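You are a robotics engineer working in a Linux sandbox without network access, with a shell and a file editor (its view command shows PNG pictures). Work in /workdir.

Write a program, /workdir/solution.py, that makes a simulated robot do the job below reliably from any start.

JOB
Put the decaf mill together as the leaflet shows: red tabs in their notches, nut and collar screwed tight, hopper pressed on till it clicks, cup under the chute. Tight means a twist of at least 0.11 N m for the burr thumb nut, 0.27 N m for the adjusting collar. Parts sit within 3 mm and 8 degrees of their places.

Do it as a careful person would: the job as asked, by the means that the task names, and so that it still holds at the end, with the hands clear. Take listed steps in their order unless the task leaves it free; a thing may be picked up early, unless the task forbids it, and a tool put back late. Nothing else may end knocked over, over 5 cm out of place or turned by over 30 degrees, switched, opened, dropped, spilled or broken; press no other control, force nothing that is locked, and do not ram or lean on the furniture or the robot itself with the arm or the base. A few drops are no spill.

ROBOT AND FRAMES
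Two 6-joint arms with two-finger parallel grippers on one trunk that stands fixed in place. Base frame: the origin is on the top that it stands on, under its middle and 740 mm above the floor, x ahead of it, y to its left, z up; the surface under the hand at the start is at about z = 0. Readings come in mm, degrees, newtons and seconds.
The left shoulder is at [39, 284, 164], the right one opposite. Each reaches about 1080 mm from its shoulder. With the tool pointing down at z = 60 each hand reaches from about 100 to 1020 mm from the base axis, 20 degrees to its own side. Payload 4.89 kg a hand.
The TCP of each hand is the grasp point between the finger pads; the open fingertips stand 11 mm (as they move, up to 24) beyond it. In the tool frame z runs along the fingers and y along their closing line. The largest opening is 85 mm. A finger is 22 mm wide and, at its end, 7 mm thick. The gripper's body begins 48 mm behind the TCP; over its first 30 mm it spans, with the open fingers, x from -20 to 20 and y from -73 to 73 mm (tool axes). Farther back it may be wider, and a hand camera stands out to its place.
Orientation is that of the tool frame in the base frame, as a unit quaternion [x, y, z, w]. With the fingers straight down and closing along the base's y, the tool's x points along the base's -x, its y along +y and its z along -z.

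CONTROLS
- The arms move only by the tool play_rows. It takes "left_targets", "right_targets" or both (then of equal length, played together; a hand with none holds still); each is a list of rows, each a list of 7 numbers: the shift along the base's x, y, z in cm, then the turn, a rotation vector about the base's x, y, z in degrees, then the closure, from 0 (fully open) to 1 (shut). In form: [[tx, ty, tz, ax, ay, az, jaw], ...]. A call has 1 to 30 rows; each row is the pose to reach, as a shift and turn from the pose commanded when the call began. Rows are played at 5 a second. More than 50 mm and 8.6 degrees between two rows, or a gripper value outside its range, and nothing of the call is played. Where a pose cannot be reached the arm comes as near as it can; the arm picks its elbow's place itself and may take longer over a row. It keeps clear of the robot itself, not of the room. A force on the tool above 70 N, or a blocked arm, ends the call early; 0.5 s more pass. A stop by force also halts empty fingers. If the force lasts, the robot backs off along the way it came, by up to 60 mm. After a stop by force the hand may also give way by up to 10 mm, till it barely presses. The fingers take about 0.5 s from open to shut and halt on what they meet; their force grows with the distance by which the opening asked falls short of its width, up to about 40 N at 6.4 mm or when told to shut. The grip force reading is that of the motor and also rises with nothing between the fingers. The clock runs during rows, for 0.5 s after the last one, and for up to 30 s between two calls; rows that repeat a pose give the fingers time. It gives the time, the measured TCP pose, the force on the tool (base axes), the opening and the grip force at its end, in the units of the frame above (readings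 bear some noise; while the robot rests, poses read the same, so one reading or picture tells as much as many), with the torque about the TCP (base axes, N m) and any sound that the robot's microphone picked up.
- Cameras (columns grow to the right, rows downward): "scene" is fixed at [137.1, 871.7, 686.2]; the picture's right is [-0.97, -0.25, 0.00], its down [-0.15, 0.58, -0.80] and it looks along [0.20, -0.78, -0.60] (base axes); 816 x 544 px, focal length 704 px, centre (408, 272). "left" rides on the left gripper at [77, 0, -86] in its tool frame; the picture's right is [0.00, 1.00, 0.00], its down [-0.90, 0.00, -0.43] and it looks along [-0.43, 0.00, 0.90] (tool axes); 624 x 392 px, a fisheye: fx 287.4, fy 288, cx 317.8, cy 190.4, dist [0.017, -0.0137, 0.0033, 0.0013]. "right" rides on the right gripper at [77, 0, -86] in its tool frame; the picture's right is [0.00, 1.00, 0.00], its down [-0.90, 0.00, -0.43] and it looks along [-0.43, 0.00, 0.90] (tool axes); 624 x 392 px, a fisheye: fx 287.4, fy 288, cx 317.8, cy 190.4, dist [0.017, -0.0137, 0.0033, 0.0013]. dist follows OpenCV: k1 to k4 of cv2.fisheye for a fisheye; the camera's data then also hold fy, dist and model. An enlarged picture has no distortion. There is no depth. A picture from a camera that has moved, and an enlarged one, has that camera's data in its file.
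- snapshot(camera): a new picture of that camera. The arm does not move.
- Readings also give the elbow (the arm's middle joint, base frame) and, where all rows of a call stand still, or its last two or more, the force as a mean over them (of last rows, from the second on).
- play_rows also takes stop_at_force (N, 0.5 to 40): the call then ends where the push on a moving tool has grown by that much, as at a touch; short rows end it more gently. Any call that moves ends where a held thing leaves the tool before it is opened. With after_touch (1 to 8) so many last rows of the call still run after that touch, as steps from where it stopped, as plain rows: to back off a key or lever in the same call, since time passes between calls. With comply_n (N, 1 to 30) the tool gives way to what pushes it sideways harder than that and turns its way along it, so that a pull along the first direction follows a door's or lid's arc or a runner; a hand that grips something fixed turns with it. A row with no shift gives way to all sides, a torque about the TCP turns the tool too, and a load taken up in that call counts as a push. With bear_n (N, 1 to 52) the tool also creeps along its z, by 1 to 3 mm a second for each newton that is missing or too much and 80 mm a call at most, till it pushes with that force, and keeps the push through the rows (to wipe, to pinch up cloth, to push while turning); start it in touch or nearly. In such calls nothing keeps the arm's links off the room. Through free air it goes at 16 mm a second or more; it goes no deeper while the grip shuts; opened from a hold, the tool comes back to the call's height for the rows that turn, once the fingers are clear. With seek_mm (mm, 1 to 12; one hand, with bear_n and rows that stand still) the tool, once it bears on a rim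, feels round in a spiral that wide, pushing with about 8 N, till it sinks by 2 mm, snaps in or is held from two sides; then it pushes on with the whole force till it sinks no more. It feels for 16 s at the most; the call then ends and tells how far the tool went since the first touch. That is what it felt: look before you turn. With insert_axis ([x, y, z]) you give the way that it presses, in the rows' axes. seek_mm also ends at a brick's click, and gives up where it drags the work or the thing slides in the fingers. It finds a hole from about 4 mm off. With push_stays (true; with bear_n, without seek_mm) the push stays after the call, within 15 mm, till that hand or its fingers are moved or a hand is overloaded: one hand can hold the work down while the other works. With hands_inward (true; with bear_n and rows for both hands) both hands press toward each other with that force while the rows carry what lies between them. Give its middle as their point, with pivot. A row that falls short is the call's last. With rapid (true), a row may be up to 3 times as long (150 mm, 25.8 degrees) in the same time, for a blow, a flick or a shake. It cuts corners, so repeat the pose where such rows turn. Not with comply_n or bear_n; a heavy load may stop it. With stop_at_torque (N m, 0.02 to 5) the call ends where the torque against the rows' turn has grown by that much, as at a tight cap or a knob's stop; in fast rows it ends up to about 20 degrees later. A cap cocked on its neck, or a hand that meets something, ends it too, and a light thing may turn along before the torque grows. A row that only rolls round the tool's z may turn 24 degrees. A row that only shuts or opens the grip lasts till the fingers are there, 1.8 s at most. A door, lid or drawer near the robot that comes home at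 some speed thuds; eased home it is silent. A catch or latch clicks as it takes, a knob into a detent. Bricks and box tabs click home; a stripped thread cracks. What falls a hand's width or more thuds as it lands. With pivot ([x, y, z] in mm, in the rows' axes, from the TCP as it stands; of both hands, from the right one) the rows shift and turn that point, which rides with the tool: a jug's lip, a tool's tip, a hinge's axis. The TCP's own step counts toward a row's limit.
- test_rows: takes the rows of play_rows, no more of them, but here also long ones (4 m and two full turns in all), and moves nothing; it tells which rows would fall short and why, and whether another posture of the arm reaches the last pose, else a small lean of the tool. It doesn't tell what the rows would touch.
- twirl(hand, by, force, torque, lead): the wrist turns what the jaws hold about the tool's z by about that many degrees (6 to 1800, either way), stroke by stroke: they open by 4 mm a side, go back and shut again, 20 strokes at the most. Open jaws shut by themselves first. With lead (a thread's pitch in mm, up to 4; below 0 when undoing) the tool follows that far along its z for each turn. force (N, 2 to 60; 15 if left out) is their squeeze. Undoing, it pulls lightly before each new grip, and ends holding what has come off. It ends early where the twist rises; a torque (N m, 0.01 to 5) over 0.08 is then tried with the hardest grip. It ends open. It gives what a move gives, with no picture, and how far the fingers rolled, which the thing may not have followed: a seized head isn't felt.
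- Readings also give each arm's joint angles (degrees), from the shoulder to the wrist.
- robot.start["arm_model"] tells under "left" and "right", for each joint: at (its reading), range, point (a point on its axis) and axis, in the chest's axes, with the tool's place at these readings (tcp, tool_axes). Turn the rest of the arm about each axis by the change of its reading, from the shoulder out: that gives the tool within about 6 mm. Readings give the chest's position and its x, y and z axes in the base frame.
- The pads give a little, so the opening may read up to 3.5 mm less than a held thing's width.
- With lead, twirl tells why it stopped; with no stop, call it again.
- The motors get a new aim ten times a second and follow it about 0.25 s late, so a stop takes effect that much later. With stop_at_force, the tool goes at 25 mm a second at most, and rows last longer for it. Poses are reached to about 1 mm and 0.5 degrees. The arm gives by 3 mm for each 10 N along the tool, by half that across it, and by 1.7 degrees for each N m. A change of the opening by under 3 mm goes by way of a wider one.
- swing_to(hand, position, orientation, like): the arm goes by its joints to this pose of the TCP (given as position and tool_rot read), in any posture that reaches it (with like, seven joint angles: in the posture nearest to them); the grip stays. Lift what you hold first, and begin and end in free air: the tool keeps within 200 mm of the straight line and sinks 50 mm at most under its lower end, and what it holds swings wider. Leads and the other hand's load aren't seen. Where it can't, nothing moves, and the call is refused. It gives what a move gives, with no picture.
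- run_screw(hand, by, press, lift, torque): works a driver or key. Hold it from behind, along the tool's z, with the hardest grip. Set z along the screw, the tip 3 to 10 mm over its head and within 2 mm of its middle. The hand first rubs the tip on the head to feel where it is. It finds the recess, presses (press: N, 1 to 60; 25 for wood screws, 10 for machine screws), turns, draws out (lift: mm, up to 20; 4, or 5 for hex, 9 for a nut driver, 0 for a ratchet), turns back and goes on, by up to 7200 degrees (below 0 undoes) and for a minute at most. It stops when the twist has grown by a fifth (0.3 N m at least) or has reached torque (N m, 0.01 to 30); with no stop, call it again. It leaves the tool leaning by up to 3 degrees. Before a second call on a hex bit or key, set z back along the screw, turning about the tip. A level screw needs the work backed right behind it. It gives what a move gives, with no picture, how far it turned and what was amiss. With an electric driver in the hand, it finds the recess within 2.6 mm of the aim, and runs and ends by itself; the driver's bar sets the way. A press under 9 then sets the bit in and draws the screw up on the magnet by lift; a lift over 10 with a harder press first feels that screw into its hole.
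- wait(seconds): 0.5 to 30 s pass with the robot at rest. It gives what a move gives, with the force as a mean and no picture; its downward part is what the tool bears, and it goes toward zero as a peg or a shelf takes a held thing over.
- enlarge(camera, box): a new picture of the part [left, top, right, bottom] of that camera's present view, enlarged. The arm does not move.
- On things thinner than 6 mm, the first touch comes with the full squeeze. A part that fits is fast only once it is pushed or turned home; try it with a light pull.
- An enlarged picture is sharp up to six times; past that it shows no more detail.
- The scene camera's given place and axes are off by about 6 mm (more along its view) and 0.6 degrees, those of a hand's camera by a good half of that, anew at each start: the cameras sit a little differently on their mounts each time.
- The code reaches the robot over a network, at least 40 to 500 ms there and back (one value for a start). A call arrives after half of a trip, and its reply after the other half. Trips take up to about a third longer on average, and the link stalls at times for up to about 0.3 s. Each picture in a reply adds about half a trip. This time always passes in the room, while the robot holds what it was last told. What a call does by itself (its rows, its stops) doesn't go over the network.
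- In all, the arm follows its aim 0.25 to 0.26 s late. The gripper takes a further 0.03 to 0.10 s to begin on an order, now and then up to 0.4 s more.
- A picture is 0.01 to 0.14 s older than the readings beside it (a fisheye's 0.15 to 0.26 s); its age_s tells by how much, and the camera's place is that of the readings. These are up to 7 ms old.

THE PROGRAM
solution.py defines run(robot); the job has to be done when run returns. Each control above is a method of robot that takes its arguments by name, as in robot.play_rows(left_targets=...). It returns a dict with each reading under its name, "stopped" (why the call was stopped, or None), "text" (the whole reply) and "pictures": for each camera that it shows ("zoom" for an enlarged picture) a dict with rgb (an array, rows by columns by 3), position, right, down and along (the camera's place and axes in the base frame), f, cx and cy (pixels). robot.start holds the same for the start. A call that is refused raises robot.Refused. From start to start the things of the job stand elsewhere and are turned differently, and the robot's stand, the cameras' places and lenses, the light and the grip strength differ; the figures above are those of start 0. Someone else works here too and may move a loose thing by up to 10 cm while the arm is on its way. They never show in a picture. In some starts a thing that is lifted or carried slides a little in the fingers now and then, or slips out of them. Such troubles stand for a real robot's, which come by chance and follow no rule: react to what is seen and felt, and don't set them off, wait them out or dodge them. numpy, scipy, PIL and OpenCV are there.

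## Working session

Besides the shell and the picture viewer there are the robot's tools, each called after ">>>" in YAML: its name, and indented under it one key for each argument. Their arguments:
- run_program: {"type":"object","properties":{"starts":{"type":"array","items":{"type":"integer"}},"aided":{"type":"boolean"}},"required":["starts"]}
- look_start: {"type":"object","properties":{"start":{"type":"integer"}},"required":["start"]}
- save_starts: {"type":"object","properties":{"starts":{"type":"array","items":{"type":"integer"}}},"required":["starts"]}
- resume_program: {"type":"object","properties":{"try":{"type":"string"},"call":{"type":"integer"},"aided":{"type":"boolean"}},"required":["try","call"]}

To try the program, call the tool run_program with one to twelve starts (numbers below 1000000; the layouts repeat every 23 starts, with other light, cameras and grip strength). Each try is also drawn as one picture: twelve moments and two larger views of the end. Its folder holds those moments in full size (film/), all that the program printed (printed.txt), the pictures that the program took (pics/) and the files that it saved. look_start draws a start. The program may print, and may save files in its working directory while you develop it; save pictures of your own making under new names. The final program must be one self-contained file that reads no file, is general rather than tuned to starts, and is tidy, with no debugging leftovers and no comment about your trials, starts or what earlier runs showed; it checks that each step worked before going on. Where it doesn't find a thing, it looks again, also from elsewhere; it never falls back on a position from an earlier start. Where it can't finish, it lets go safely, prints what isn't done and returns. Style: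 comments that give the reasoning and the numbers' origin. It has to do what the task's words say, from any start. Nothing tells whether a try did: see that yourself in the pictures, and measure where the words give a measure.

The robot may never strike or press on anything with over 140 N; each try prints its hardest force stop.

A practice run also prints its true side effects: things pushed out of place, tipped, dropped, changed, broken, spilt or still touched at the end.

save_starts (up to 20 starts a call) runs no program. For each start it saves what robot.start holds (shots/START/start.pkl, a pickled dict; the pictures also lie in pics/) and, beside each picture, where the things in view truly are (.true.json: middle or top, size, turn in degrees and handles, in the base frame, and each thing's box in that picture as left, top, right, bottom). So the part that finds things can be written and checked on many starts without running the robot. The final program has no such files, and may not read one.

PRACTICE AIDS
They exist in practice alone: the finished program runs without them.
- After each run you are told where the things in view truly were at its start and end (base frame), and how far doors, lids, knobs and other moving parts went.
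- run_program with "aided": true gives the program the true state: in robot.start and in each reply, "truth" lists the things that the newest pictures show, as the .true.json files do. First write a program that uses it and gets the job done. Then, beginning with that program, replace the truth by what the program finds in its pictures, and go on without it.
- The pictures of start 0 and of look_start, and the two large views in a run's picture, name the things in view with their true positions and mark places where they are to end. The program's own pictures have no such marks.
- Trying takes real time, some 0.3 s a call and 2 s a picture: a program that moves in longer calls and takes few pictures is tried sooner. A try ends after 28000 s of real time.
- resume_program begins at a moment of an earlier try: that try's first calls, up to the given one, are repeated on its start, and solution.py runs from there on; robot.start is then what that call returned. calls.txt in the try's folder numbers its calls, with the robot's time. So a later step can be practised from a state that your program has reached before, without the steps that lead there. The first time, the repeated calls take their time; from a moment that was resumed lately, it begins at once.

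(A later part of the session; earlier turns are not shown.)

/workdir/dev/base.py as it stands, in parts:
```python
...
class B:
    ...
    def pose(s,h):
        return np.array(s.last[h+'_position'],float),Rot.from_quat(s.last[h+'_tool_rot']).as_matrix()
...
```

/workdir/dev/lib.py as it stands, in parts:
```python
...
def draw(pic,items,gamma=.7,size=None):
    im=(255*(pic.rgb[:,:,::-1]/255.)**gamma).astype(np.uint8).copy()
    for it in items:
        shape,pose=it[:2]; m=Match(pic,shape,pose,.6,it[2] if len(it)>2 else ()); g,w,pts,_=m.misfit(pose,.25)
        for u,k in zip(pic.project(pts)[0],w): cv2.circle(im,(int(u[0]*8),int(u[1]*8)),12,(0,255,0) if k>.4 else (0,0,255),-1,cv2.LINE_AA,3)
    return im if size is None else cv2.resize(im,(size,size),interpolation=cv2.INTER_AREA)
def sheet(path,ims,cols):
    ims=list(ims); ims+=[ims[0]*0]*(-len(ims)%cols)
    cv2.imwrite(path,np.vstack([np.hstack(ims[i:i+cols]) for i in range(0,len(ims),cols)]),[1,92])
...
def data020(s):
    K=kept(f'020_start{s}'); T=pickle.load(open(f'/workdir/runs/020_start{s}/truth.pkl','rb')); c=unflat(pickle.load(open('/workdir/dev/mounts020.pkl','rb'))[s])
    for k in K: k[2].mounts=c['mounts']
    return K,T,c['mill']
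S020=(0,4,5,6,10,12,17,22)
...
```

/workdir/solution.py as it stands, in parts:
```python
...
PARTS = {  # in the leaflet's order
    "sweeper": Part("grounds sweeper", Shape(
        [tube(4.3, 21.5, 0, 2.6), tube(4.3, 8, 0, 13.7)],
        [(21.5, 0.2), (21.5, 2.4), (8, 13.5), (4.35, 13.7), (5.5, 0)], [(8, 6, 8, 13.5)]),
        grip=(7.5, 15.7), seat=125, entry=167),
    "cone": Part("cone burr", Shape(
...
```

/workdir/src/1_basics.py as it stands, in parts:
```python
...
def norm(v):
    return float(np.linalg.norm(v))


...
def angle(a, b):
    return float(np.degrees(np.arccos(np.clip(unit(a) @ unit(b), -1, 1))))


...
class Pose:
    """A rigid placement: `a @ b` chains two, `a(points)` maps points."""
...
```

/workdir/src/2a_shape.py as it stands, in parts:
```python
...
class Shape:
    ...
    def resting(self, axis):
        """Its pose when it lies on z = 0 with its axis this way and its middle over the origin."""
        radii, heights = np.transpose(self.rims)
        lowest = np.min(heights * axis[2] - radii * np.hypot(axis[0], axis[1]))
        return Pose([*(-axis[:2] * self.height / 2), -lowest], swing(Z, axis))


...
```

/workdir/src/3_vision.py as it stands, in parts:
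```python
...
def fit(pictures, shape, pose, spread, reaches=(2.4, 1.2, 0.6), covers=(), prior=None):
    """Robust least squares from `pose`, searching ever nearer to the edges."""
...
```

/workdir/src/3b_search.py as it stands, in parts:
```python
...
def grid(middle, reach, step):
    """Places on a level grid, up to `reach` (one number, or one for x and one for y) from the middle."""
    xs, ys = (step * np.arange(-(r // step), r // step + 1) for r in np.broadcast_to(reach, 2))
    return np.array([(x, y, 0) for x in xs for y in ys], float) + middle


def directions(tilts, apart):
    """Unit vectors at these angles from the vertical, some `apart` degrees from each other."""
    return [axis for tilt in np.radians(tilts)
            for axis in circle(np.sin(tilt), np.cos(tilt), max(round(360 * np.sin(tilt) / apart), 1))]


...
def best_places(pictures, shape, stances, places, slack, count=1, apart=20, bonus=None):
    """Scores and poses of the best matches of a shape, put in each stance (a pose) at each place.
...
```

```bash
cd /workdir; cat dev/lib.py; cat dev/c2.py dev/d5.py dev/r2.py dev/r3.py; ls runs; ls runs/020*; ls start0/pics
```

```text
import sys,glob,json,pickle,time,os
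for f in sorted(glob.glob('/workdir/src/[1-7]*.py')): exec(compile(open(f).read(),f,'exec'))
np.set_printoptions(precision=2,suppress=True,linewidth=170)
_CAM=Pose([77,0,-86],Rotation.from_matrix(np.column_stack([[0,1,0],[-0.903,0,-0.4295],[-0.4295,0,0.903]])).as_matrix())
def loadpic(path,hand,mounts,gap=85):
    c=json.load(open(path[:-4]+'.json')); c['rgb']=cv2.imread(path)[:,:,::-1].copy()
    p=Picture(c,hand,mounts,None,gap); p.tool=p.stated@_CAM.inverse(); p.name=path; return p
def draw(pic,items,gamma=.7,size=None):
    im=(255*(pic.rgb[:,:,::-1]/255.)**gamma).astype(np.uint8).copy()
    for it in items:
        shape,pose=it[:2]; m=Match(pic,shape,pose,.6,it[2] if len(it)>2 else ()); g,w,pts,_=m.misfit(pose,.25)
        for u,k in zip(pic.project(pts)[0],w): cv2.circle(im,(int(u[0]*8),int(u[1]*8)),12,(0,255,0) if k>.4 else (0,0,255),-1,cv2.LINE_AA,3)
    return im if size is None else cv2.resize(im,(size,size),interpolation=cv2.INTER_AREA)
def sheet(path,ims,cols):
    ims=list(ims); ims+=[ims[0]*0]*(-len(ims)%cols)
    cv2.imwrite(path,np.vstack([np.hstack(ims[i:i+cols]) for i in range(0,len(ims),cols)]),[1,92])
def refine_dims(groups,shape,reach=.8):
    """groups: list of (pictures,pose,covers). prints suggested dr,dz per rim / dy,dz per line, with support"""
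    data={}
    for pics,pose,cov in groups:
        for p in pics:
            m=Match(p,shape,pose,reach,cov); g,w,pts,sl=m.misfit(pose,reach*.5); sl=sl@pose.R; w2=m.misfit(pose,.25)[1]
            rad=unit(m.local*[1,1,0])
            for n in np.unique(m.numbers):
                k=m.numbers==n
                if len(shape.rims)<=n<len(shape.rims)+len(shape.lines): J=sl[k]
                else: J=np.column_stack([np.sum(sl[k]*rad[k],1),sl[k,2]])
                data.setdefault(n,[]).append((J,g[k],w[k],w2[k]))
    al=shape.rims+shape.lines+shape.walls
    for n in sorted(data):
        J,g,w,w2=(np.concatenate(x) for x in zip(*data[n]))
        d=np.linalg.solve(J.T@(J*w[:,None])+np.eye(J.shape[1])*.5,J.T@(g*w)); print(n,al[n],'n',len(g),'sup %.2f'%w2.mean(),'d',d)
def solve_dims(make,d,groups,reaches,calibrate=True,spread=[10,10,.01,.01,.01,.01],free=None):
    """joint-ish alternation: dims by numeric gradient incl. pose+mount. groups: list of [pics,pose,covers]"""
    keys=free or list(d)
    for reach in reaches:
        S=make(**d); mounts=groups[0][0][0].mounts
        n=len(keys); N=n+12+6*len(groups); A=np.zeros((N,N)); b=np.zeros(N)
        A[:n,:n]=np.eye(n)/3**2
        for hi,h in enumerate(HANDS):
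            st=1/np.array([3,3,3,.4,.4,.4])**2*(1 if calibrate else 1e8); k=n+6*hi; A[k:k+6,k:k+6]=np.diag(st)
            if calibrate: b[k:k+6]=-st*np.r_[mounts[h].p,turn_of(mounts[h].R)]
        Sd=[make(**{**d,k:d[k]+.01}) for k in keys]
        for gi,(pics,pose,cov) in enumerate(groups):
            k0=n+12+6*gi; A[k0:k0+6,k0:k0+6]=np.diag(1/np.array(spread)**2)
            for p in pics:
                m=Match(p,S,pose,reach,cov); g,w,pts,sl=m.misfit(pose,reach*.4); J=np.zeros((len(g),N)); sll=sl@pose.R; rad=unit(m.local*[1,1,0])
                nr,nl=len(S.rims),len(S.lines)
                for j,S2 in enumerate(Sd):
                    for e in np.unique(m.numbers):
                        k=m.numbers==e
                        if e<nr: dr,dz=(np.array(S2.rims[e])-S.rims[e])/.01; J[k,j]=np.sum(sll[k]*(rad[k]*dr+Z*dz),1)
                        elif e<nr+nl:
                            L=np.array(S.lines[e-nr],float); D=(np.array(S2.lines[e-nr],float)-L)/.01; t=((m.local[k]-L[0])@(L[1]-L[0])/norm(L[1]-L[0])**2)[:,None]
                            J[k,j]=np.sum(sll[k]*(D[0]*(1-t)+D[1]*t),1)
                        else:
                            L=np.array(S.walls[e-nr-nl],float); D=(np.array(S2.walls[e-nr-nl])-L)/.01; t=((m.local[k,2]-L[1])/(L[3]-L[1]))[:,None]
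                            dd=D[:2]*(1-t)+D[2:]*t; J[k,j]=np.sum(sll[k]*(rad[k]*dd[:,:1]+Z*dd[:,1:]),1)
                J[:,k0:k0+3]=sl; J[:,k0+3:k0+6]=np.radians(np.cross(pts-pose.p,sl)); e=p.eye; k=n+6*HANDS.index(p.hand)
                J[:,k:k+3]=-sl@e.R; J[:,k+3:k+6]=-np.radians(np.cross(pts-e.p,sl))@e.R
                w=w*min(1,60/max(1,len(g)))/max(reach*.3,m.grain)**2; A+=J.T@(J*w[:,None]); b+=J.T@(g*w)
        x=np.linalg.solve(A,b)
        for j,k in enumerate(keys): d[k]=d[k]+x[j]
        for hi,h in enumerate(HANDS): c=x[n+6*hi:n+6*hi+6]; mounts[h]=mounts[h]@Pose(c[:3],turn(c[3:]))
        for gi,G in enumerate(groups): c=x[n+12+6*gi:n+18+6*gi]; G[1]=Pose(G[1].p+c[:3],turn(c[3:])@G[1].R)
    print({k:round(float(v),2) for k,v in d.items()})
    return make(**d)

SHORT={'decaf mill':'mill','grounds sweeper':'sweeper','cone burr':'cone','burr thumb nut':'nut','ring burr':'ring','adjusting collar':'collar','hopper seal':'seal','small hopper':'hopper','small hopper lid':'lid','grounds cup':'cup','mill leaflet':'leaflet','mill parts board':'b1','mill fittings board':'b2'}
def truth_of(n):
    T={}
    for f in glob.glob(f'/workdir/shots/{n%23}/pics/*.true.json'):
        d=json.load(open(f))
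        for t in (d if isinstance(d,list) else d.get('things',d)):
            if t['name'] in SHORT: T[SHORT[t['name']]]=t
    return T
exec(open('/workdir/dev/harness.py').read())
def kept(run):
    out=[]
    for n,w,d,h,m,t,g,q in pickle.load(open(glob.glob(f'/workdir/runs/{run}*/keep.pkl')[0],'rb')): out.append((n,w,Picture(d,h,unflat(m),unflat(t),g),unflat(q)))
    return out
def shape_of(n): return SEAT if n=='mill' else PARTS[n].shape
def show_kept(run,sel=lambda n,w:True,cols=6,size=330,marks=True,out='/workdir/view/a.jpg'):
    ims=[]
    for n,w,p,q in kept(run):
        if sel(n,w):
            im=draw(p,[(shape_of(n),q)] if marks else [],size=size); cv2.putText(im,f'{n} {w}'[:30],(3,14),0,.5,(255,255,0),1); ims.append(im)
    sheet(out,ims,cols)
def data020(s):
    K=kept(f'020_start{s}'); T=pickle.load(open(f'/workdir/runs/020_start{s}/truth.pkl','rb')); c=unflat(pickle.load(open('/workdir/dev/mounts020.pkl','rb'))[s])
    for k in K: k[2].mounts=c['mounts']
    return K,T,c['mill']
S020=(0,4,5,6,10,12,17,22)
ALL=sorted((int(d.split('start')[1]),d.split('/')[-1]) for r in('020','021','022') for d in glob.glob(f'/workdir/runs/{r}_start*') if not(r=='022' and int(d.split('start')[1])>23))
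def survey(s):
    run=dict(ALL)[s]; K=[k for k in kept(run+'/..'+'/'+run+'/')[:8]] if False else None
    out=[]; M={h:Pose() for h in HANDS}
    for n,w,d,h,m,t,g,q in pickle.load(open(f'/workdir/runs/{run}/keep.pkl','rb'))[:8]:
        p=Picture(d,h,M,unflat(t),g); p.joints=w; out.append(p)
    T=pickle.load(open(f'/workdir/runs/{run}/truth.pkl','rb'))
    for k,v in truth_of(s).items(): T.setdefault(k,v)
    return out,T

SEAT=mill_shape()
def true_mill(T): m=T['mill']; return Pose([*m['centre'][:2],0],turn((m['yaw']-90)*Z))@Pose([-34,0,0])
class FakeRobot:
    start=pickle.load(open('/workdir/shots/14/start.pkl','rb'))
def fake_scene(P):
    rig=Rig(FakeRobot()); sc=Scene(rig); it=iter(P); rig.mounts=P[0].mounts
    rig.travel=rig.grip=lambda *a,**k:None
    def enl(h,box):
        p=next(it); rig.joints=lambda a:np.array(p.joints[a]); return p
    rig.enlarge=enl; sc.mishaps=0
    return sc
exec(open('/workdir/dev/lib.py').read())
out={}
for s in (0,4,5,6,10,12,17,22):
    K=kept(f'020_start{s}'); T=pickle.load(open(f'runs/020_start{s}/truth.pkl','rb')); m=T['mill']
    mill=Pose([*m['centre'][:2],0],turn((m['yaw']-90)*Z))@Pose([-34,0,0]); mounts={h:Pose() for h in HANDS}
    for h in HANDS:
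        fits=[]
        for n,w,p,q in K:
            if w=='calib' and p.hand==h:
                p.mounts=mounts; ray=unit(mill(140*Z)-p.eye.p); F=[]
                for d in range(-15,16,5):
                    r=slide(p,SEAT,mill.shifted(d*ray),10,ways=p.eye.R.T[:2])[0]
                    F.append(fit([p],SEAT,r,[5,5,5,.01,.01,.01],(1.5,1,.6)))
                fits.append(max(F,key=lambda f:f.support))
        ms=[m.settled(f.pose) for f in fits for m in f.matches]; pose=mill
        for _ in range(4): pose=improve(ms,pose,mill,[10,10,.5,.01,.01,.01],.2,[h])
        f=fit([m.picture for m in ms],SEAT,pose,[2,2,1,.01,.01,3],(1,.6))
        print(s,h[0],round(f.support,2),f.pose.p,round(heading(f.pose.R[:,0]),1),mounts[h].p,turn_of(mounts[h].R),[round(float(norm(fit([m.picture],SEAT,f.pose,[2,2,.01,.01,.01,.01],(.6,)).pose.p-f.pose.p)),2) for m in ms])
    out[s]=flat(dict(mounts=mounts,mill=f.pose))
pickle.dump(out,open('dev/mounts020.pkl','wb'))
exec(open('/workdir/dev/lib.py').read())
M=pickle.load(open('/workdir/dev/mounts020.pkl','rb'))
for s,_ in ALL[int(sys.argv[1])::2]:
    P,T=survey(s); sc=fake_scene(P); t=time.time(); P=sc.overview((0,0,0))
    if s in M: P[0].mounts.update(unflat(M[s])['mounts'])
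    sc.find_leaflet(P); sc.find_mill(P,(330,0,0),(300,420)); sc.find_boards(P); t1=time.time()-t; sc.find_parts(P,'nut'); m=true_mill(T)
    print(s,'C' if s in M else ' ',(sc.mill.p-m.p)[:2].round(),round(wrap(heading(sc.mill.R[:,0])-heading(m.R[:,0])),1),len(sc.boards),end=' ')
    for n,part in PARTS.items():
        d=lambda p:norm(p(part.middle)[:2]-T[n]['centre'][:2])
        good=max([x for k,x,p in sc.matches if k==n and d(p)<12],default=0); bad=max([x for k,x,p in sc.matches if k==n and d(p)>=12],default=0)
        print(n[:3]+('' if n in sc.at and d(sc.at[n])<12 else '!!!'),f'{good:.2f}/{bad:.2f}'.replace('0.','.'),end=' ')
    print(round(t1),round(time.time()-t),flush=True)
def run(robot):
    job=Job(Counting(robot)); rig=job.rig; true_survey(job)
    T={SHORT[t['name']]:t for t in rig.call('wait',seconds=.5)['truth'] if t['name'] in SHORT}
    try:
        for h,(x,y,t) in (('left',(440,170,-5)),('right',(440,-170,-5)),('right',(300,-170,20)),('left',(300,170,20))):
            rig.travel(h,Pose((x,y,380),turn(t*Y)@DOWN))
            for box in ((98,0,338,240),(298,0,538,240)): KEEP.append(('survey',{k:rig.joints(k).tolist() for k in HANDS},rig.enlarge(h,box),Pose()))
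            T.update({SHORT[t['name']]:t for t in rig.call('wait',seconds=.5)['truth'] if t['name'] in SHORT})
        pickle.dump(T,open('truth.pkl','wb'))
        todo={6:('sweeper','right'),10:('lid','left'),12:('collar','left'),17:('cup','left')}.get(start_number()%23)
        if todo:
            name,h=todo; middle=np.array(T[name]['centre'])
            yaws=np.arange(-180,180,30); V=[rig.aiming(h,middle,upright(y),200) for y in yaws]; c=rig.rate(h,V,partner=False)
            q6=np.array([joints_for(h,v)[5] if k>0 else 0 for v,k in zip(V,c)]); ok=c>15
            V=[V[i] for i in np.argsort(q6) if ok[i] and abs(q6[i])<130]
            for v in V:
                try: rig.travel(h,v); print('ok',joints_for(h,v))
                except Trouble as e:
                    print(name,e,'\n want',v.p,joints_for(h,v),'\n got',rig.tool(h).p,rig.joints(h),rig.joints(other(h)),[l for l in rig.now['text'].split('\n') if not l.startswith('truth')],[k for k in rig.now]); break
    finally: dump()
def run(robot):
    job=Job(Counting(robot)); rig=job.rig; true_survey(job); rng=np.random.default_rng(start_number()); out=[]
    rig.room={k:v for k,v in rig.room.items() if k in('walls','leaflet')}; rig.floor=0
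    for trial in range(6):
        h=HANDS[trial%2]; o=other(h)
        for _ in range(50):
            pan,(lean,bend)=rng.uniform(-90,90),((-15,95),(-35,105),(-25,60),(-5,25))[rng.integers(4)]
            park=np.array([pan,lean,bend,lean+bend,90,0.])
            try:
                rig.floor=200
                if rig.clearance(o,park[None])[0]>40: rig.follow(o,rig.find_path(o,park),42); break
            except Trouble as e: print(e)
        rig.floor=-50; n=0
        while n<70:
            p=np.array([rng.uniform(-30,330),rng.uniform(-420,420),rng.uniform(10,260)])
            R=turn(rng.normal(0,10,3)*[1,1,0])@upright(rng.uniform(-180,180)); q=joints_for(h,Pose(p,R))
            if q is None: continue
            way=np.linspace(rig.joints(h),q,31)[1:]; c=rig.clearance(h,way)
            if c.min()>35 or c[:15].min()<35: continue
            k=int(np.argmax(c<70)); last=int(np.argmax(c<-10)) if (c<-10).any() else 29
            way=np.vstack([way[:k:max(1,k//6)],np.linspace(way[k],way[last],30)])[:60]
            way=np.vstack([way[:-30],np.linspace(way[-30],way[-1],30-len(way[:-30]))])
            start=rig.tool(h); poses=[tool_at(h,w) for w in way]
            rows=[np.concatenate([(P.p-start.p)/10,turn_of(P.R@start.R.T),[0]]).tolist() for P in poses]
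            try: r=robot.test_rows(**{h+'_targets':rows})
            except robot.Refused as e: print('refused',e); n+=1; continue
            n+=1; out.append((h,way,rig.joints(o),{k:v for k,v in r.items() if k not in('truth','pictures')}))
            if len(out)<4: print(out[-1][3])
    pickle.dump(out,open('guard.pkl','wb'))
002_start1
004_start0
005_start14
006_start14
007_start14
008_start14
009_start15
009_start8
010_start15
010_start8
011_start14
012_start14
013_start14
014_start14
015_start14
016_start14
017_start14
018_start14
019_start14
020_start0
020_start10
020_start12
020_start17
020_start22
020_start4
020_start5
020_start6
021_start1
021_start11
021_start13
021_start2
021_start29
021_start3
021_start33
021_start35
021_start40
021_start7
021_start8
021_start9
022_start14
022_start15
022_start16
022_start18
022_start19
022_start20
022_start21
022_start29
022_start35
022_start40
023_start14
023_start20
runs/020_start0:
calls.txt
film
film.png
keep.pkl
pics
printed.txt
solution.py
truth.pkl

runs/020_start10:
calls.txt
film
film.png
keep.pkl
pics
printed.txt
solution.py
truth.pkl

runs/020_start12:
calls.txt
film
film.png
keep.pkl
pics
printed.txt
solution.py
truth.pkl

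runs/020_start17:
calls.txt
film
film.png
keep.pkl
pics
printed.txt
solution.py
truth.pkl

runs/020_start22:
calls.txt
film
film.png
keep.pkl
pics
printed.txt
solution.py
truth.pkl

runs/020_start4:
calls.txt
film
film.png
keep.pkl
pics
printed.txt
solution.py
truth.pkl

runs/020_start5:
calls.txt
film
film.png
keep.pkl
pics
printed.txt
solution.py
truth.pkl

runs/020_start6:
calls.txt
film
film.png
keep.pkl
pics
printed.txt
solution.py
truth.pkl
000_left.json
000_left.png
000_right.json
000_right.png
000_scene.json
000_scene.png
```

View /workdir/start0/pics/000_scene.png

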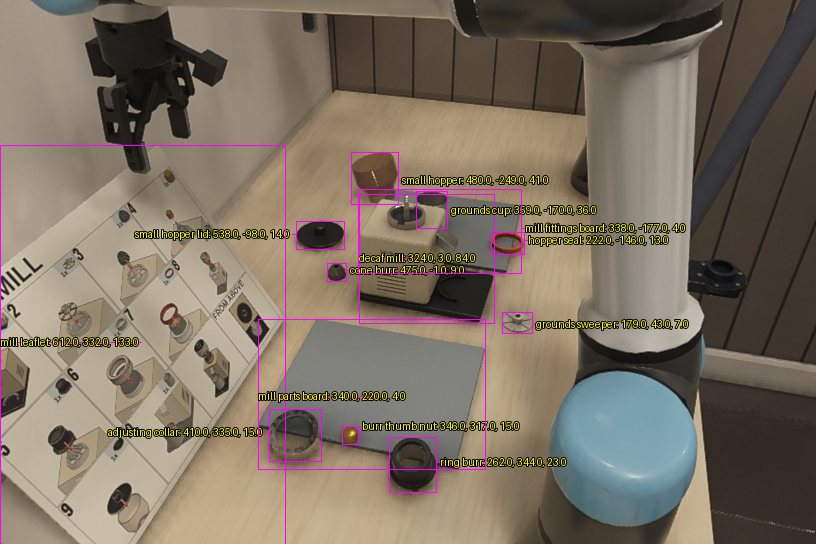

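```bash
cd /workdir && cat > dev/e0.py <<'E'
exec(open('/workdir/dev/lib.py').read())
for s in S020:
    K,T,m=data020(s)
    from collections import Counter
    print(s,Counter((n,str(w)[:8] if n!='survey' else '') for n,w,p,q in K))
    print({n:(T[n].get('tilt'),T[n]['centre'][2]) for n in PARTS})
E
python3 dev/e0.py; cat runs/020_start5/printed.txt | head -40; tail -30 runs/020_start5/solution.py
```

```text
0 Counter({('mill', 'calib'): 10, ('survey', ''): 8, ('sweeper', 'table'): 3, ('nut', 'table'): 3, ('ring', 'table'): 3, ('collar', 'table'): 3, ('seal', 'table'): 3, ('hopper', 'table'): 3, ('lid', 'table'): 3, ('cup', 'table'): 3, ('cone', 'table'): 1})
{'sweeper': (0, 7.0), 'cone': (0, 9.0), 'nut': (0, 15.0), 'ring': (11, 23.0), 'collar': (12, 15.0), 'seal': (0, 13.0), 'hopper': (14, 41.0), 'lid': (0, 14.0), 'cup': (0, 36.0)}
4 Counter({('mill', 'calib'): 10, ('survey', ''): 8, ('sweeper', 'table'): 3, ('cone', 'table'): 3, ('nut', 'table'): 3, ('ring', 'table'): 3, ('collar', 'table'): 3, ('seal', 'table'): 3, ('hopper', 'table'): 3, ('lid', 'table'): 3, ('cup', 'table'): 3})
{'sweeper': (0, 7.0), 'cone': (0, 17.0), 'nut': (0, 7.0), 'ring': (0, 26.0), 'collar': (0, 17.0), 'seal': (12, 10.0), 'hopper': (0, 44.0), 'lid': (0, 14.0), 'cup': (0, 28.0)}
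5 Counter({('mill', 'calib'): 10, ('survey', ''): 8, ('sweeper', 'table'): 3, ('cone', 'table'): 3, ('nut', 'table'): 3, ('ring', 'table'): 3, ('collar', 'table'): 3, ('seal', 'table'): 3, ('hopper', 'table'): 3, ('lid', 'table'): 3, ('cup', 'table'): 3})
{'sweeper': (18, 13.0), 'cone': (29, 15.0), 'nut': (0, 15.0), 'ring': (0, 26.0), 'collar': (0, 17.0), 'seal': (0, 5.0), 'hopper': (0, 44.0), 'lid': (0, 22.0), 'cup': (0, 28.0)}
6 Counter({('mill', 'calib'): 10, ('survey', ''): 8, ('cone', 'table'): 3, ('nut', 'table'): 3, ('ring', 'table'): 3, ('collar', 'table'): 3, ('seal', 'table'): 3, ('hopper', 'table'): 3, ('lid', 'table'): 3, ('cup', 'table'): 3})
{'sweeper': (0, 7.0), 'cone': (0, 17.0), 'nut': (0, 15.0), 'ring': (0, 26.0), 'collar': (0, 17.0), 'seal': (9, 9.0), 'hopper': (0, 44.0), 'lid': (11, 20.0), 'cup': (0, 36.0)}
10 Counter({('mill', 'calib'): 10, ('survey', ''): 8, ('sweeper', 'table'): 3, ('cone', 'table'): 3, ('nut', 'table'): 3, ('ring', 'table'): 3, ('collar', 'table'): 3, ('seal', 'table'): 3, ('hopper', 'table'): 3, ('cup', 'table'): 3, ('lid', 'table'): 2})
{'sweeper': (0, 7.0), 'cone': (21, 14.0), 'nut': (180, 7.0), 'ring': (0, 18.0), 'collar': (0, 9.0), 'seal': (0, 13.0), 'hopper': (0, 44.0), 'lid': (7, 18.0), 'cup': (11, 32.0)}
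12 Counter({('mill', 'calib'): 10, ('survey', ''): 8, ('sweeper', 'table'): 3, ('cone', 'table'): 3, ('nut', 'table'): 3, ('ring', 'table'): 3, ('seal', 'table'): 3, ('hopper', 'table'): 3, ('lid', 'table'): 3, ('cup', 'table'): 3, ('collar', 'table'): 2})
{'sweeper': (0, 15.0), 'cone': (0, 17.0), 'nut': (0, 7.0), 'ring': (0, 18.0), 'collar': (0, 17.0), 'seal': (0, 13.0), 'hopper': (14, 41.0), 'lid': (12, 20.0), 'cup': (0, 36.0)}
17 Counter({('mill', 'calib'): 10, ('survey', ''): 8, ('sweeper', 'table'): 3, ('cone', 'table'): 3, ('nut', 'table'): 3, ('ring', 'table'): 3, ('collar', 'table'): 3, ('seal', 'table'): 3, ('hopper', 'table'): 3, ('lid', 'table'): 3, ('cup', 'table'): 2})
{'sweeper': (0, 7.0), 'cone': (18, 13.0), 'nut': (0, 15.0), 'ring': (21, 24.0), 'collar': (0, 17.0), 'seal': (12, 10.0), 'hopper': (17, 42.0), 'lid': (0, 22.0), 'cup': (0, 28.0)}
22 Counter({('mill', 'calib'): 10, ('survey', ''): 8, ('sweeper', 'table'): 3, ('cone', 'table'): 3, ('nut', 'table'): 3, ('ring', 'table'): 3, ('collar', 'table'): 3, ('seal', 'table'): 3, ('hopper', 'table'): 3, ('lid', 'table'): 3, ('cup', 'table'): 3})
{'sweeper': (0, 15.0), 'cone': (20, 14.0), 'nut': (0, 15.0), 'ring': (0, 26.0), 'collar': (0, 9.0), 'seal': (0, 13.0), 'hopper': (0, 36.0), 'lid': (0, 22.0), 'cup': (0, 36.0)}
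calib left [0.81, 0.64, 0.65, 0.74, 0.52] 0.66 [374.24  10.38  -0.36] -179.7662394235387 [-0.53  2.38  0.85] [-0.08  0.25 -0.03]
calib right [0.83, 0.61, 0.73, 0.76, 0.57] 0.66 [374.87   9.74   0.55] -179.8879841772334 [-1.7   0.8   0.89] [-0.35 -0.2   0.28]
    job.rig.room['leaflet']=[Block(Pose([L[0],L[1],0]),(-100+k*25,-215,0),(100,215,35*k+35)) for k in range(8)]
    m=T['mill']; job.note('mill',Pose([*m['centre'][:2],0],turn((m['yaw']-90)*Z))@Pose([-34,0,0]))
    for n,p in PARTS.items():
        if n not in T: continue
        t=T[n]; job.note(n,Pose([*t['centre'][:2],t['foot_top_z'][0]],turn((t['yaw']+90)*Z)))
def tr(rig,key): return [(t['centre'],t['yaw'],t['tilt']) for t in rig.now.get('truth',[]) if key==t['name']]
def extra(rig): return [l for l in rig.now['text'].split('\n') if not l.startswith(('left','right','chest','clock','truth'))]
def run(robot):
    job=Job(Counting(robot)); rig=job.rig; true_survey(job); T=truth_of(start_number())
    T={SHORT[t['name']]:t for t in rig.call('wait',seconds=.5)['truth'] if t['name'] in SHORT}
    try:
        for h,(x,y,t) in (('left',(440,170,-5)),('right',(440,-170,-5)),('right',(300,-170,20)),('left',(300,170,20))):
            rig.travel(h,Pose((x,y,380),turn(t*Y)@DOWN))
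            for box in ((98,0,338,240),(298,0,538,240)): KEEP.append(('survey',{k:rig.joints(k).tolist() for k in HANDS},rig.enlarge(h,box),Pose()))
        pickle.dump(T,open('truth.pkl','wb'))
        for h in HANDS: job.calibrate(h)
        for name,part in PARTS.items():
            middle=np.array(T[name]['centre']); job.note(name,Pose(middle-Z*part.shape.height/2))
            best=None
            for h in HANDS:
                yaws=np.arange(-180,180,30); V=[rig.aiming(h,middle,upright(y),200) for y in yaws]; c=rig.rate(h,V,partner=False)
                q6=np.array([joints_for(h,v)[5] if k>0 else 0 for v,k in zip(V,c)])
                ok=c>15; s=ok.sum()+2*np.sign(middle[1])*MIRROR[h][1]
                if best is None or s>best[0]: best=s,h,[V[i] for i in np.argsort(q6) if ok[i] and abs(q6[i])<130]
            _,h,V=best
            for v in ([V[0],V[len(V)//2],V[-1]] if len(V)>2 else V):
                try: rig.travel(h,v)
                except Trouble as e: print(name,e); continue
                KEEP.append((name,'table',rig.photo(h,middle,np.hypot(part.shape.radius,part.shape.height/2)+12),job.at[name]))
    finally: dump()
```

```bash
cd /workdir && cat > dev/e1.py <<'E'
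exec(open('/workdir/dev/lib.py').read())
import gc
def locate(pictures,name,guess,reach=9):
    part=PARTS[name]; shape=part.shape
    axes=[a for a in directions((0,10,20,30,90,160,180),11) if abs(a@guess.axis)>0.8]
    local=grid(guess(part.middle)*[1,1,0],reach,1.5)
    places=np.vstack([local,local+8*Z])
    rough=best_places(pictures,shape,[shape.resting(a) for a in axes],places,1.0,5,7)
    fits=[fit(pictures,shape,p,[3,3,2,6,6,6],(1.8,1,.6)) for _,p in rough]
    return rough,fits
rng=np.random.default_rng(0)
for s in S020[int(sys.argv[1])::2]:
    K,T,m=data020(s)
    for name,part in PARTS.items():
        P=[p for n,w,p,q in K if n==name and w=='table']
        if len(P)<2: continue
        c=np.array(T[name]['centre']); guess=Pose(c-part.middle+rng.uniform(-5,5,3)*[1,1,0]); t=time.time()
        rough,fits=locate(P[:2],name,guess); dt=time.time()-t
        order=np.argsort([-f.support for f in fits]); b=fits[order[0]]
        allf=fit(P,part.shape,b.pose,[3,3,2,6,6,6],(1,.6))
        print(s,name.ljust(7),'tilt',T[name]['tilt'],'d',(b.pose(part.middle)-c).round(1),'d3',round(norm(allf.pose(part.middle)-b.pose(part.middle)),1),round(angle(allf.pose.axis,b.pose.axis),1),' '.join(f'[{angle(fits[k].pose.axis,Z):.0f} {fits[k].support:.2f} {rough[k][0]:.2f}]' for k in order),round(dt,1),flush=True)
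        for p in P: p._slopes,p.fields={},{}
    del K; gc.collect()
E
(python3 dev/e1.py 0 > /tmp/a0.txt &  python3 dev/e1.py 1 > /tmp/a1.txt; wait); cat /tmp/a0.txt /tmp/a1.txt
```

```text
0 sweeper tilt 0 d [0.4 0.8 0.1] d3 0.2 0.2 [0 0.76 0.68] [173 0.31 0.35] [11 0.30 0.37] [32 0.29 0.32] [20 0.28 0.34] 1.6
0 nut     tilt 0 d [-0.1  0.6  0.7] d3 0.0 0.3 [0 0.61 0.66] [12 0.45 0.62] [176 0.43 0.60] [165 0.43 0.61] [18 0.38 0.60] 1.1
0 ring    tilt 11 d [-0.1  1.   0. ] d3 0.2 0.4 [11 0.64 0.72] [6 0.38 0.59] [20 0.38 0.56] [22 0.36 0.64] [177 0.25 0.60] 1.0
0 collar  tilt 12 d [-0.2  0.3  0.9] d3 0.1 0.2 [12 0.69 0.69] [7 0.47 0.68] [19 0.43 0.61] [19 0.38 0.59] [162 0.35 0.61] 0.9
0 seal    tilt 0 d [0.6 0.4 0. ] d3 0.3 0.7 [1 0.54 0.78] [11 0.43 0.75] [164 0.42 0.74] [178 0.40 0.78] [16 0.37 0.73] 1.0
0 hopper  tilt 14 d [-0.4  0.4  0.1] d3 0.3 0.2 [12 0.23 0.44] [18 0.16 0.31] [19 0.15 0.34] [160 0.12 0.30] [160 0.11 0.31] 1.2
0 lid     tilt 0 d [ 1.   1.4 -1.9] d3 0.5 0.5 [0 0.64 0.77] [5 0.33 0.49] [177 0.25 0.44] [176 0.21 0.42] [16 0.20 0.40] 1.0
0 cup     tilt 0 d [ 0.6  0.5 -1.6] d3 0.2 0.2 [1 0.55 0.74] [179 0.54 0.71] [7 0.27 0.39] [6 0.26 0.42] [8 0.25 0.43] 0.8
5 sweeper tilt 18 d [ 0.5 -0.3 -0.2] d3 0.2 0.4 [18 0.72 0.65] [18 0.71 0.53] [166 0.50 0.50] [15 0.40 0.53] [164 0.35 0.47] 1.2
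5 cone    tilt 29 d [0.7 0.1 0.4] d3 0.3 1.0 [30 0.58 0.59] [29 0.55 0.39] [159 0.33 0.38] [159 0.32 0.37] [19 0.25 0.37] 1.2
5 nut     tilt 0 d [-0.3 -0.1  0.3] d3 0.2 1.1 [1 0.60 0.64] [171 0.44 0.62] [173 0.43 0.59] [14 0.42 0.59] [167 0.38 0.60] 1.0
5 ring    tilt 0 d [0.4 0.6 0. ] d3 0.1 0.1 [0 0.70 0.74] [180 0.45 0.62] [157 0.25 0.59] [20 0.25 0.63] [18 0.24 0.59] 0.8
5 collar  tilt 0 d [0.2 0.4 0.3] d3 0.2 0.3 [0 0.74 0.76] [13 0.34 0.65] [16 0.32 0.64] [159 0.26 0.62] [19 0.26 0.62] 0.8
5 seal    tilt 0 d [ 0.   0.7 -0.2] d3 0.1 0.2 [3 0.53 0.80] [177 0.53 0.80] [162 0.34 0.67] [160 0.34 0.66] [17 0.33 0.66] 0.7
5 hopper  tilt 0 d [ 1.  -0.1  1.5] d3 0.2 0.4 [1 0.26 0.50] [11 0.17 0.36] [8 0.16 0.32] [10 0.15 0.35] [9 0.15 0.34] 0.9
5 lid     tilt 0 d [ 0.4 -0.3 -0.8] d3 0.1 0.3 [0 0.68 0.75] [178 0.46 0.61] [19 0.28 0.52] [166 0.26 0.54] [163 0.25 0.54] 0.7
5 cup     tilt 0 d [0.7 0.1 0.8] d3 0.2 0.3 [1 0.63 0.70] [179 0.62 0.74] [5 0.39 0.45] [5 0.35 0.42] [5 0.35 0.42] 0.7
10 sweeper tilt 0 d [-0.1  0.6  0.3] d3 0.1 0.1 [0 0.78 0.70] [18 0.32 0.32] [12 0.28 0.34] [155 0.27 0.34] [173 0.26 0.34] 1.4
10 cone    tilt 21 d [-0.3 -0.6 -0.3] d3 0.1 0.2 [20 0.65 0.59] [25 0.47 0.44] [159 0.42 0.41] [153 0.39 0.43] [19 0.32 0.41] 1.1
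10 nut     tilt 180 d [-0.   0.5 -0.6] d3 0.2 0.9 [177 0.57 0.72] [174 0.54 0.62] [172 0.52 0.63] [169 0.51 0.61] [11 0.40 0.61] 1.1
10 ring    tilt 0 d [-0.9  0.4 -0.9] d3 0.5 0.2 [0 0.64 0.76] [179 0.40 0.64] [17 0.28 0.52] [20 0.25 0.53] [22 0.23 0.52] 1.0
10 collar  tilt 0 d [-0.3 -0.2  0.4] d3 0.0 0.1 [1 0.71 0.76] [177 0.34 0.57] [163 0.32 0.58] [160 0.30 0.55] [160 0.29 0.57] 1.0
10 seal    tilt 0 d [-0.3  0.5 -0.4] d3 0.6 2.0 [174 0.48 0.76] [175 0.45 0.80] [5 0.44 0.80] [16 0.36 0.76] [20 0.33 0.75] 1.0
10 hopper  tilt 0 d [-0.8 -0.2  1. ] d3 0.1 0.0 [1 0.29 0.50] [9 0.15 0.33] [9 0.14 0.30] [9 0.12 0.29] [19 0.11 0.28] 1.0
10 lid     tilt 7 d [ 0.  -0.6 -1.2] d3 0.1 0.0 [7 0.63 0.69] [6 0.51 0.58] [2 0.35 0.56] [178 0.30 0.53] [162 0.25 0.45] 0.8
10 cup     tilt 11 d [-0.3  0.5 -0.3] d3 0.4 0.1 [11 0.53 0.71] [14 0.40 0.42] [165 0.37 0.42] [10 0.31 0.42] [175 0.31 0.42] 0.7
17 sweeper tilt 0 d [ 0.7 -1.6  0.9] d3 0.4 0.2 [0 0.81 0.66] [0 0.79 0.61] [3 0.65 0.50] [179 0.45 0.51] [14 0.41 0.48] 1.3
17 cone    tilt 18 d [1.3 0.1 1.5] d3 0.1 0.2 [18 0.61 0.51] [20 0.51 0.38] [15 0.32 0.34] [19 0.31 0.34] [158 0.27 0.34] 1.3
17 nut     tilt 0 d [0.5 0.1 2.2] d3 0.2 1.1 [1 0.57 0.64] [165 0.46 0.58] [162 0.40 0.58] [15 0.40 0.59] [26 0.35 0.57] 1.1
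17 ring    tilt 21 d [1.1 0.6 1.6] d3 0.2 0.4 [21 0.66 0.66] [158 0.40 0.56] [28 0.37 0.56] [10 0.36 0.57] [9 0.27 0.53] 1.0
17 collar  tilt 0 d [ 1.2 -1.3  1.7] d3 0.3 0.2 [0 0.79 0.77] [19 0.35 0.63] [13 0.34 0.64] [20 0.33 0.64] [20 0.32 0.62] 1.0
17 seal    tilt 12 d [ 0.4 -2.5  2.6] d3 0.5 1.1 [162 0.54 0.77] [16 0.53 0.77] [175 0.46 0.76] [10 0.44 0.75] [8 0.38 0.77] 0.9
17 hopper  tilt 17 d [ 1.7 -1.4  0.7] d3 0.9 0.4 [18 0.22 0.42] [11 0.17 0.36] [28 0.14 0.29] [11 0.13 0.29] [29 0.12 0.29] 1.1
17 lid     tilt 0 d [-0.   0.7  0.5] d3 0.0 0.4 [0 0.67 0.71] [179 0.46 0.59] [165 0.27 0.51] [164 0.27 0.57] [165 0.26 0.53] 0.9
17 cup     tilt 0 d [ 0.4 -0.1  1. ] d3 0.0 0.1 [1 0.61 0.69] [179 0.61 0.73] [4 0.41 0.43] [4 0.38 0.44] [4 0.37 0.43] 0.8
4 sweeper tilt 0 d [-0.1  1.1 -0.2] d3 0.2 0.8 [0 0.73 0.69] [23 0.29 0.33] [3 0.28 0.33] [24 0.25 0.35] [158 0.19 0.33] 1.3
4 cone    tilt 0 d [ 0.6 -0.1 -0.7] d3 0.3 0.3 [0 0.62 0.64] [20 0.35 0.45] [21 0.33 0.45] [17 0.32 0.40] [30 0.28 0.40] 1.1
4 nut     tilt 0 d [ 0.6 -0.9  0.9] d3 0.4 0.4 [0 0.60 0.60] [13 0.45 0.57] [11 0.42 0.62] [14 0.41 0.56] [160 0.38 0.56] 1.1
4 ring    tilt 0 d [ 0.7  0.8 -0.5] d3 0.1 0.4 [0 0.57 0.72] [179 0.38 0.59] [161 0.26 0.59] [157 0.25 0.58] [20 0.23 0.60] 1.0
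4 collar  tilt 0 d [-0.1  0.2  0.2] d3 0.1 0.6 [0 0.69 0.76] [17 0.31 0.62] [161 0.29 0.61] [15 0.29 0.64] [19 0.28 0.62] 1.0
4 seal    tilt 12 d [ 0.4 -2.2  1.7] d3 0.2 0.7 [166 0.59 0.75] [11 0.55 0.77] [173 0.52 0.75] [10 0.47 0.73] [16 0.45 0.75] 0.9
4 hopper  tilt 0 d [ 0.9 -0.7  1.7] d3 0.0 0.2 [1 0.29 0.52] [161 0.13 0.33] [19 0.13 0.36] [19 0.12 0.34] [19 0.12 0.34] 0.9
4 lid     tilt 0 d [ 0.9 -0.9 -0.7] d3 0.2 0.7 [0 0.68 0.77] [177 0.32 0.52] [161 0.23 0.44] [161 0.22 0.44] [156 0.22 0.42] 1.0
4 cup     tilt 0 d [ 1.  -0.6 -0.2] d3 0.2 0.3 [0 0.53 0.70] [180 0.51 0.71] [5 0.35 0.42] [6 0.31 0.45] [9 0.25 0.36] 1.0
6 cone    tilt 0 d [ 0.2  0.4 -2.7] d3 0.2 0.2 [1 0.62 0.57] [3 0.57 0.44] [22 0.35 0.43] [9 0.33 0.44] [25 0.33 0.43] 1.1
6 nut     tilt 0 d [-0.3  0.6  0.9] d3 0.5 2.3 [4 0.51 0.57] [5 0.51 0.56] [19 0.42 0.52] [160 0.37 0.51] [177 0.31 0.51] 1.0
6 ring    tilt 0 d [-0.1  0.5 -1. ] d3 0.1 0.1 [0 0.67 0.70] [179 0.42 0.58] [17 0.28 0.58] [20 0.27 0.57] [21 0.23 0.58] 0.9
6 collar  tilt 0 d [-0.8 -0.2 -1. ] d3 0.2 0.9 [0 0.57 0.75] [17 0.34 0.64] [13 0.32 0.62] [20 0.31 0.64] [160 0.30 0.61] 0.9
6 seal    tilt 9 d [-0.1  0.7  0.3] d3 0.6 0.5 [8 0.56 0.78] [164 0.50 0.74] [174 0.46 0.73] [10 0.43 0.74] [10 0.34 0.71] 0.9
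6 hopper  tilt 0 d [-0.3  1.6  1. ] d3 0.5 0.3 [1 0.27 0.51] [9 0.16 0.33] [20 0.11 0.33] [19 0.10 0.35] [20 0.10 0.34] 1.0
6 lid     tilt 11 d [-0.6 -0.  -2.8] d3 0.2 0.1 [11 0.67 0.72] [4 0.35 0.47] [6 0.35 0.52] [17 0.23 0.46] [177 0.19 0.50] 0.9
6 cup     tilt 0 d [-0.2  1.1  0.7] d3 0.4 0.2 [180 0.65 0.71] [0 0.60 0.70] [4 0.39 0.46] [160 0.25 0.41] [20 0.21 0.41] 0.9
12 sweeper tilt 0 d [-1.4  0.3 -0. ] d3 0.1 0.0 [0 0.74 0.69] [0 0.72 0.54] [3 0.56 0.55] [180 0.54 0.60] [14 0.38 0.53] 0.8
12 cone    tilt 0 d [ 0.2 -0.5  0.5] d3 0.2 0.4 [1 0.63 0.64] [18 0.36 0.45] [16 0.35 0.43] [15 0.35 0.46] [177 0.31 0.40] 0.9
12 nut     tilt 0 d [ 0.1 -1.2 -0.4] d3 0.5 0.1 [1 0.62 0.68] [13 0.49 0.59] [13 0.47 0.54] [162 0.45 0.55] [14 0.39 0.55] 1.0
12 ring    tilt 0 d [-0.8 -0.2  1. ] d3 0.1 0.4 [180 0.45 0.64] [18 0.30 0.54] [21 0.29 0.55] [21 0.25 0.52] [0 0.23 0.75] 0.8
12 collar  tilt 0 d [-0.4 -0.4  1.3] d3 0.0 0.0 [0 0.63 0.75] [8 0.44 0.62] [33 0.38 0.57] [11 0.36 0.58] [32 0.35 0.58] 0.8
12 seal    tilt 0 d [-2.2 -0.3  0.5] d3 0.1 0.2 [4 0.56 0.79] [177 0.53 0.79] [13 0.42 0.76] [166 0.41 0.76] [164 0.39 0.76] 0.8
12 hopper  tilt 14 d [ 0.9 -1.7  1.4] d3 0.1 0.4 [17 0.20 0.37] [18 0.18 0.39] [10 0.14 0.29] [11 0.13 0.28] [29 0.12 0.26] 0.8
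12 lid     tilt 12 d [-0.1 -0.5  0.6] d3 0.1 0.2 [12 0.69 0.71] [174 0.30 0.53] [4 0.30 0.50] [17 0.25 0.50] [164 0.25 0.50] 0.7
12 cup     tilt 0 d [-1.9  0.5 -0.4] d3 0.2 0.0 [0 0.62 0.73] [180 0.58 0.71] [5 0.35 0.48] [5 0.34 0.45] [7 0.33 0.45] 0.8
22 sweeper tilt 0 d [ 0.5  0.8 -0.5] d3 0.2 0.4 [0 0.72 0.72] [2 0.65 0.54] [1 0.65 0.52] [179 0.50 0.60] [13 0.42 0.53] 1.1
22 cone    tilt 20 d [ 0.5  0.1 -0.5] d3 0.2 0.9 [21 0.65 0.53] [21 0.64 0.56] [21 0.63 0.44] [24 0.30 0.41] [156 0.22 0.42] 0.8
22 nut     tilt 0 d [0.5 0.7 0. ] d3 0.3 2.0 [2 0.60 0.65] [1 0.59 0.64] [1 0.59 0.68] [163 0.41 0.62] [15 0.33 0.61] 0.9
22 ring    tilt 0 d [ 1.2 -0.5  1.1] d3 0.3 0.1 [0 0.67 0.73] [180 0.41 0.63] [18 0.28 0.58] [159 0.24 0.57] [159 0.23 0.58] 0.9
22 collar  tilt 0 d [ 1.6 -0.8  0.6] d3 0.3 1.1 [0 0.63 0.77] [176 0.33 0.61] [158 0.29 0.58] [160 0.29 0.59] [7 0.27 0.58] 1.0
22 seal    tilt 0 d [ 1.  -1.   0.1] d3 0.3 0.6 [175 0.51 0.76] [3 0.51 0.76] [161 0.42 0.74] [20 0.37 0.72] [14 0.36 0.74] 0.9
22 hopper  tilt 0 d [0.9 0.9 0.3] d3 0.3 0.3 [1 0.28 0.61] [10 0.12 0.38] [159 0.12 0.34] [20 0.11 0.34] [18 0.11 0.31] 0.9
22 lid     tilt 0 d [ 1.  -0.3 -0.8] d3 0.2 0.1 [0 0.69 0.75] [179 0.45 0.61] [165 0.23 0.52] [164 0.23 0.55] [165 0.22 0.50] 0.7
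22 cup     tilt 0 d [ 1.5 -0.5  0.3] d3 0.1 0.2 [0 0.65 0.70] [180 0.56 0.73] [4 0.37 0.43] [6 0.33 0.43] [7 0.31 0.45] 0.8
```

```bash
cd /workdir && cat > dev/e2.py <<'E'
exec(open('/workdir/dev/lib.py').read())
ims=[]
for s,names in ((12,('ring','cup','seal')),(6,('cup','nut','hopper'))):
    K,T,m=data020(s)
    for name in names:
        P=[p for n,w,p,q in K if n==name and w=='table']
        for p in P[:2]: ims.append(draw(p,[],size=416))
sheet('view/a.jpg',ims,4)
E
python3 dev/e2.py
```

```text
(no output)
```

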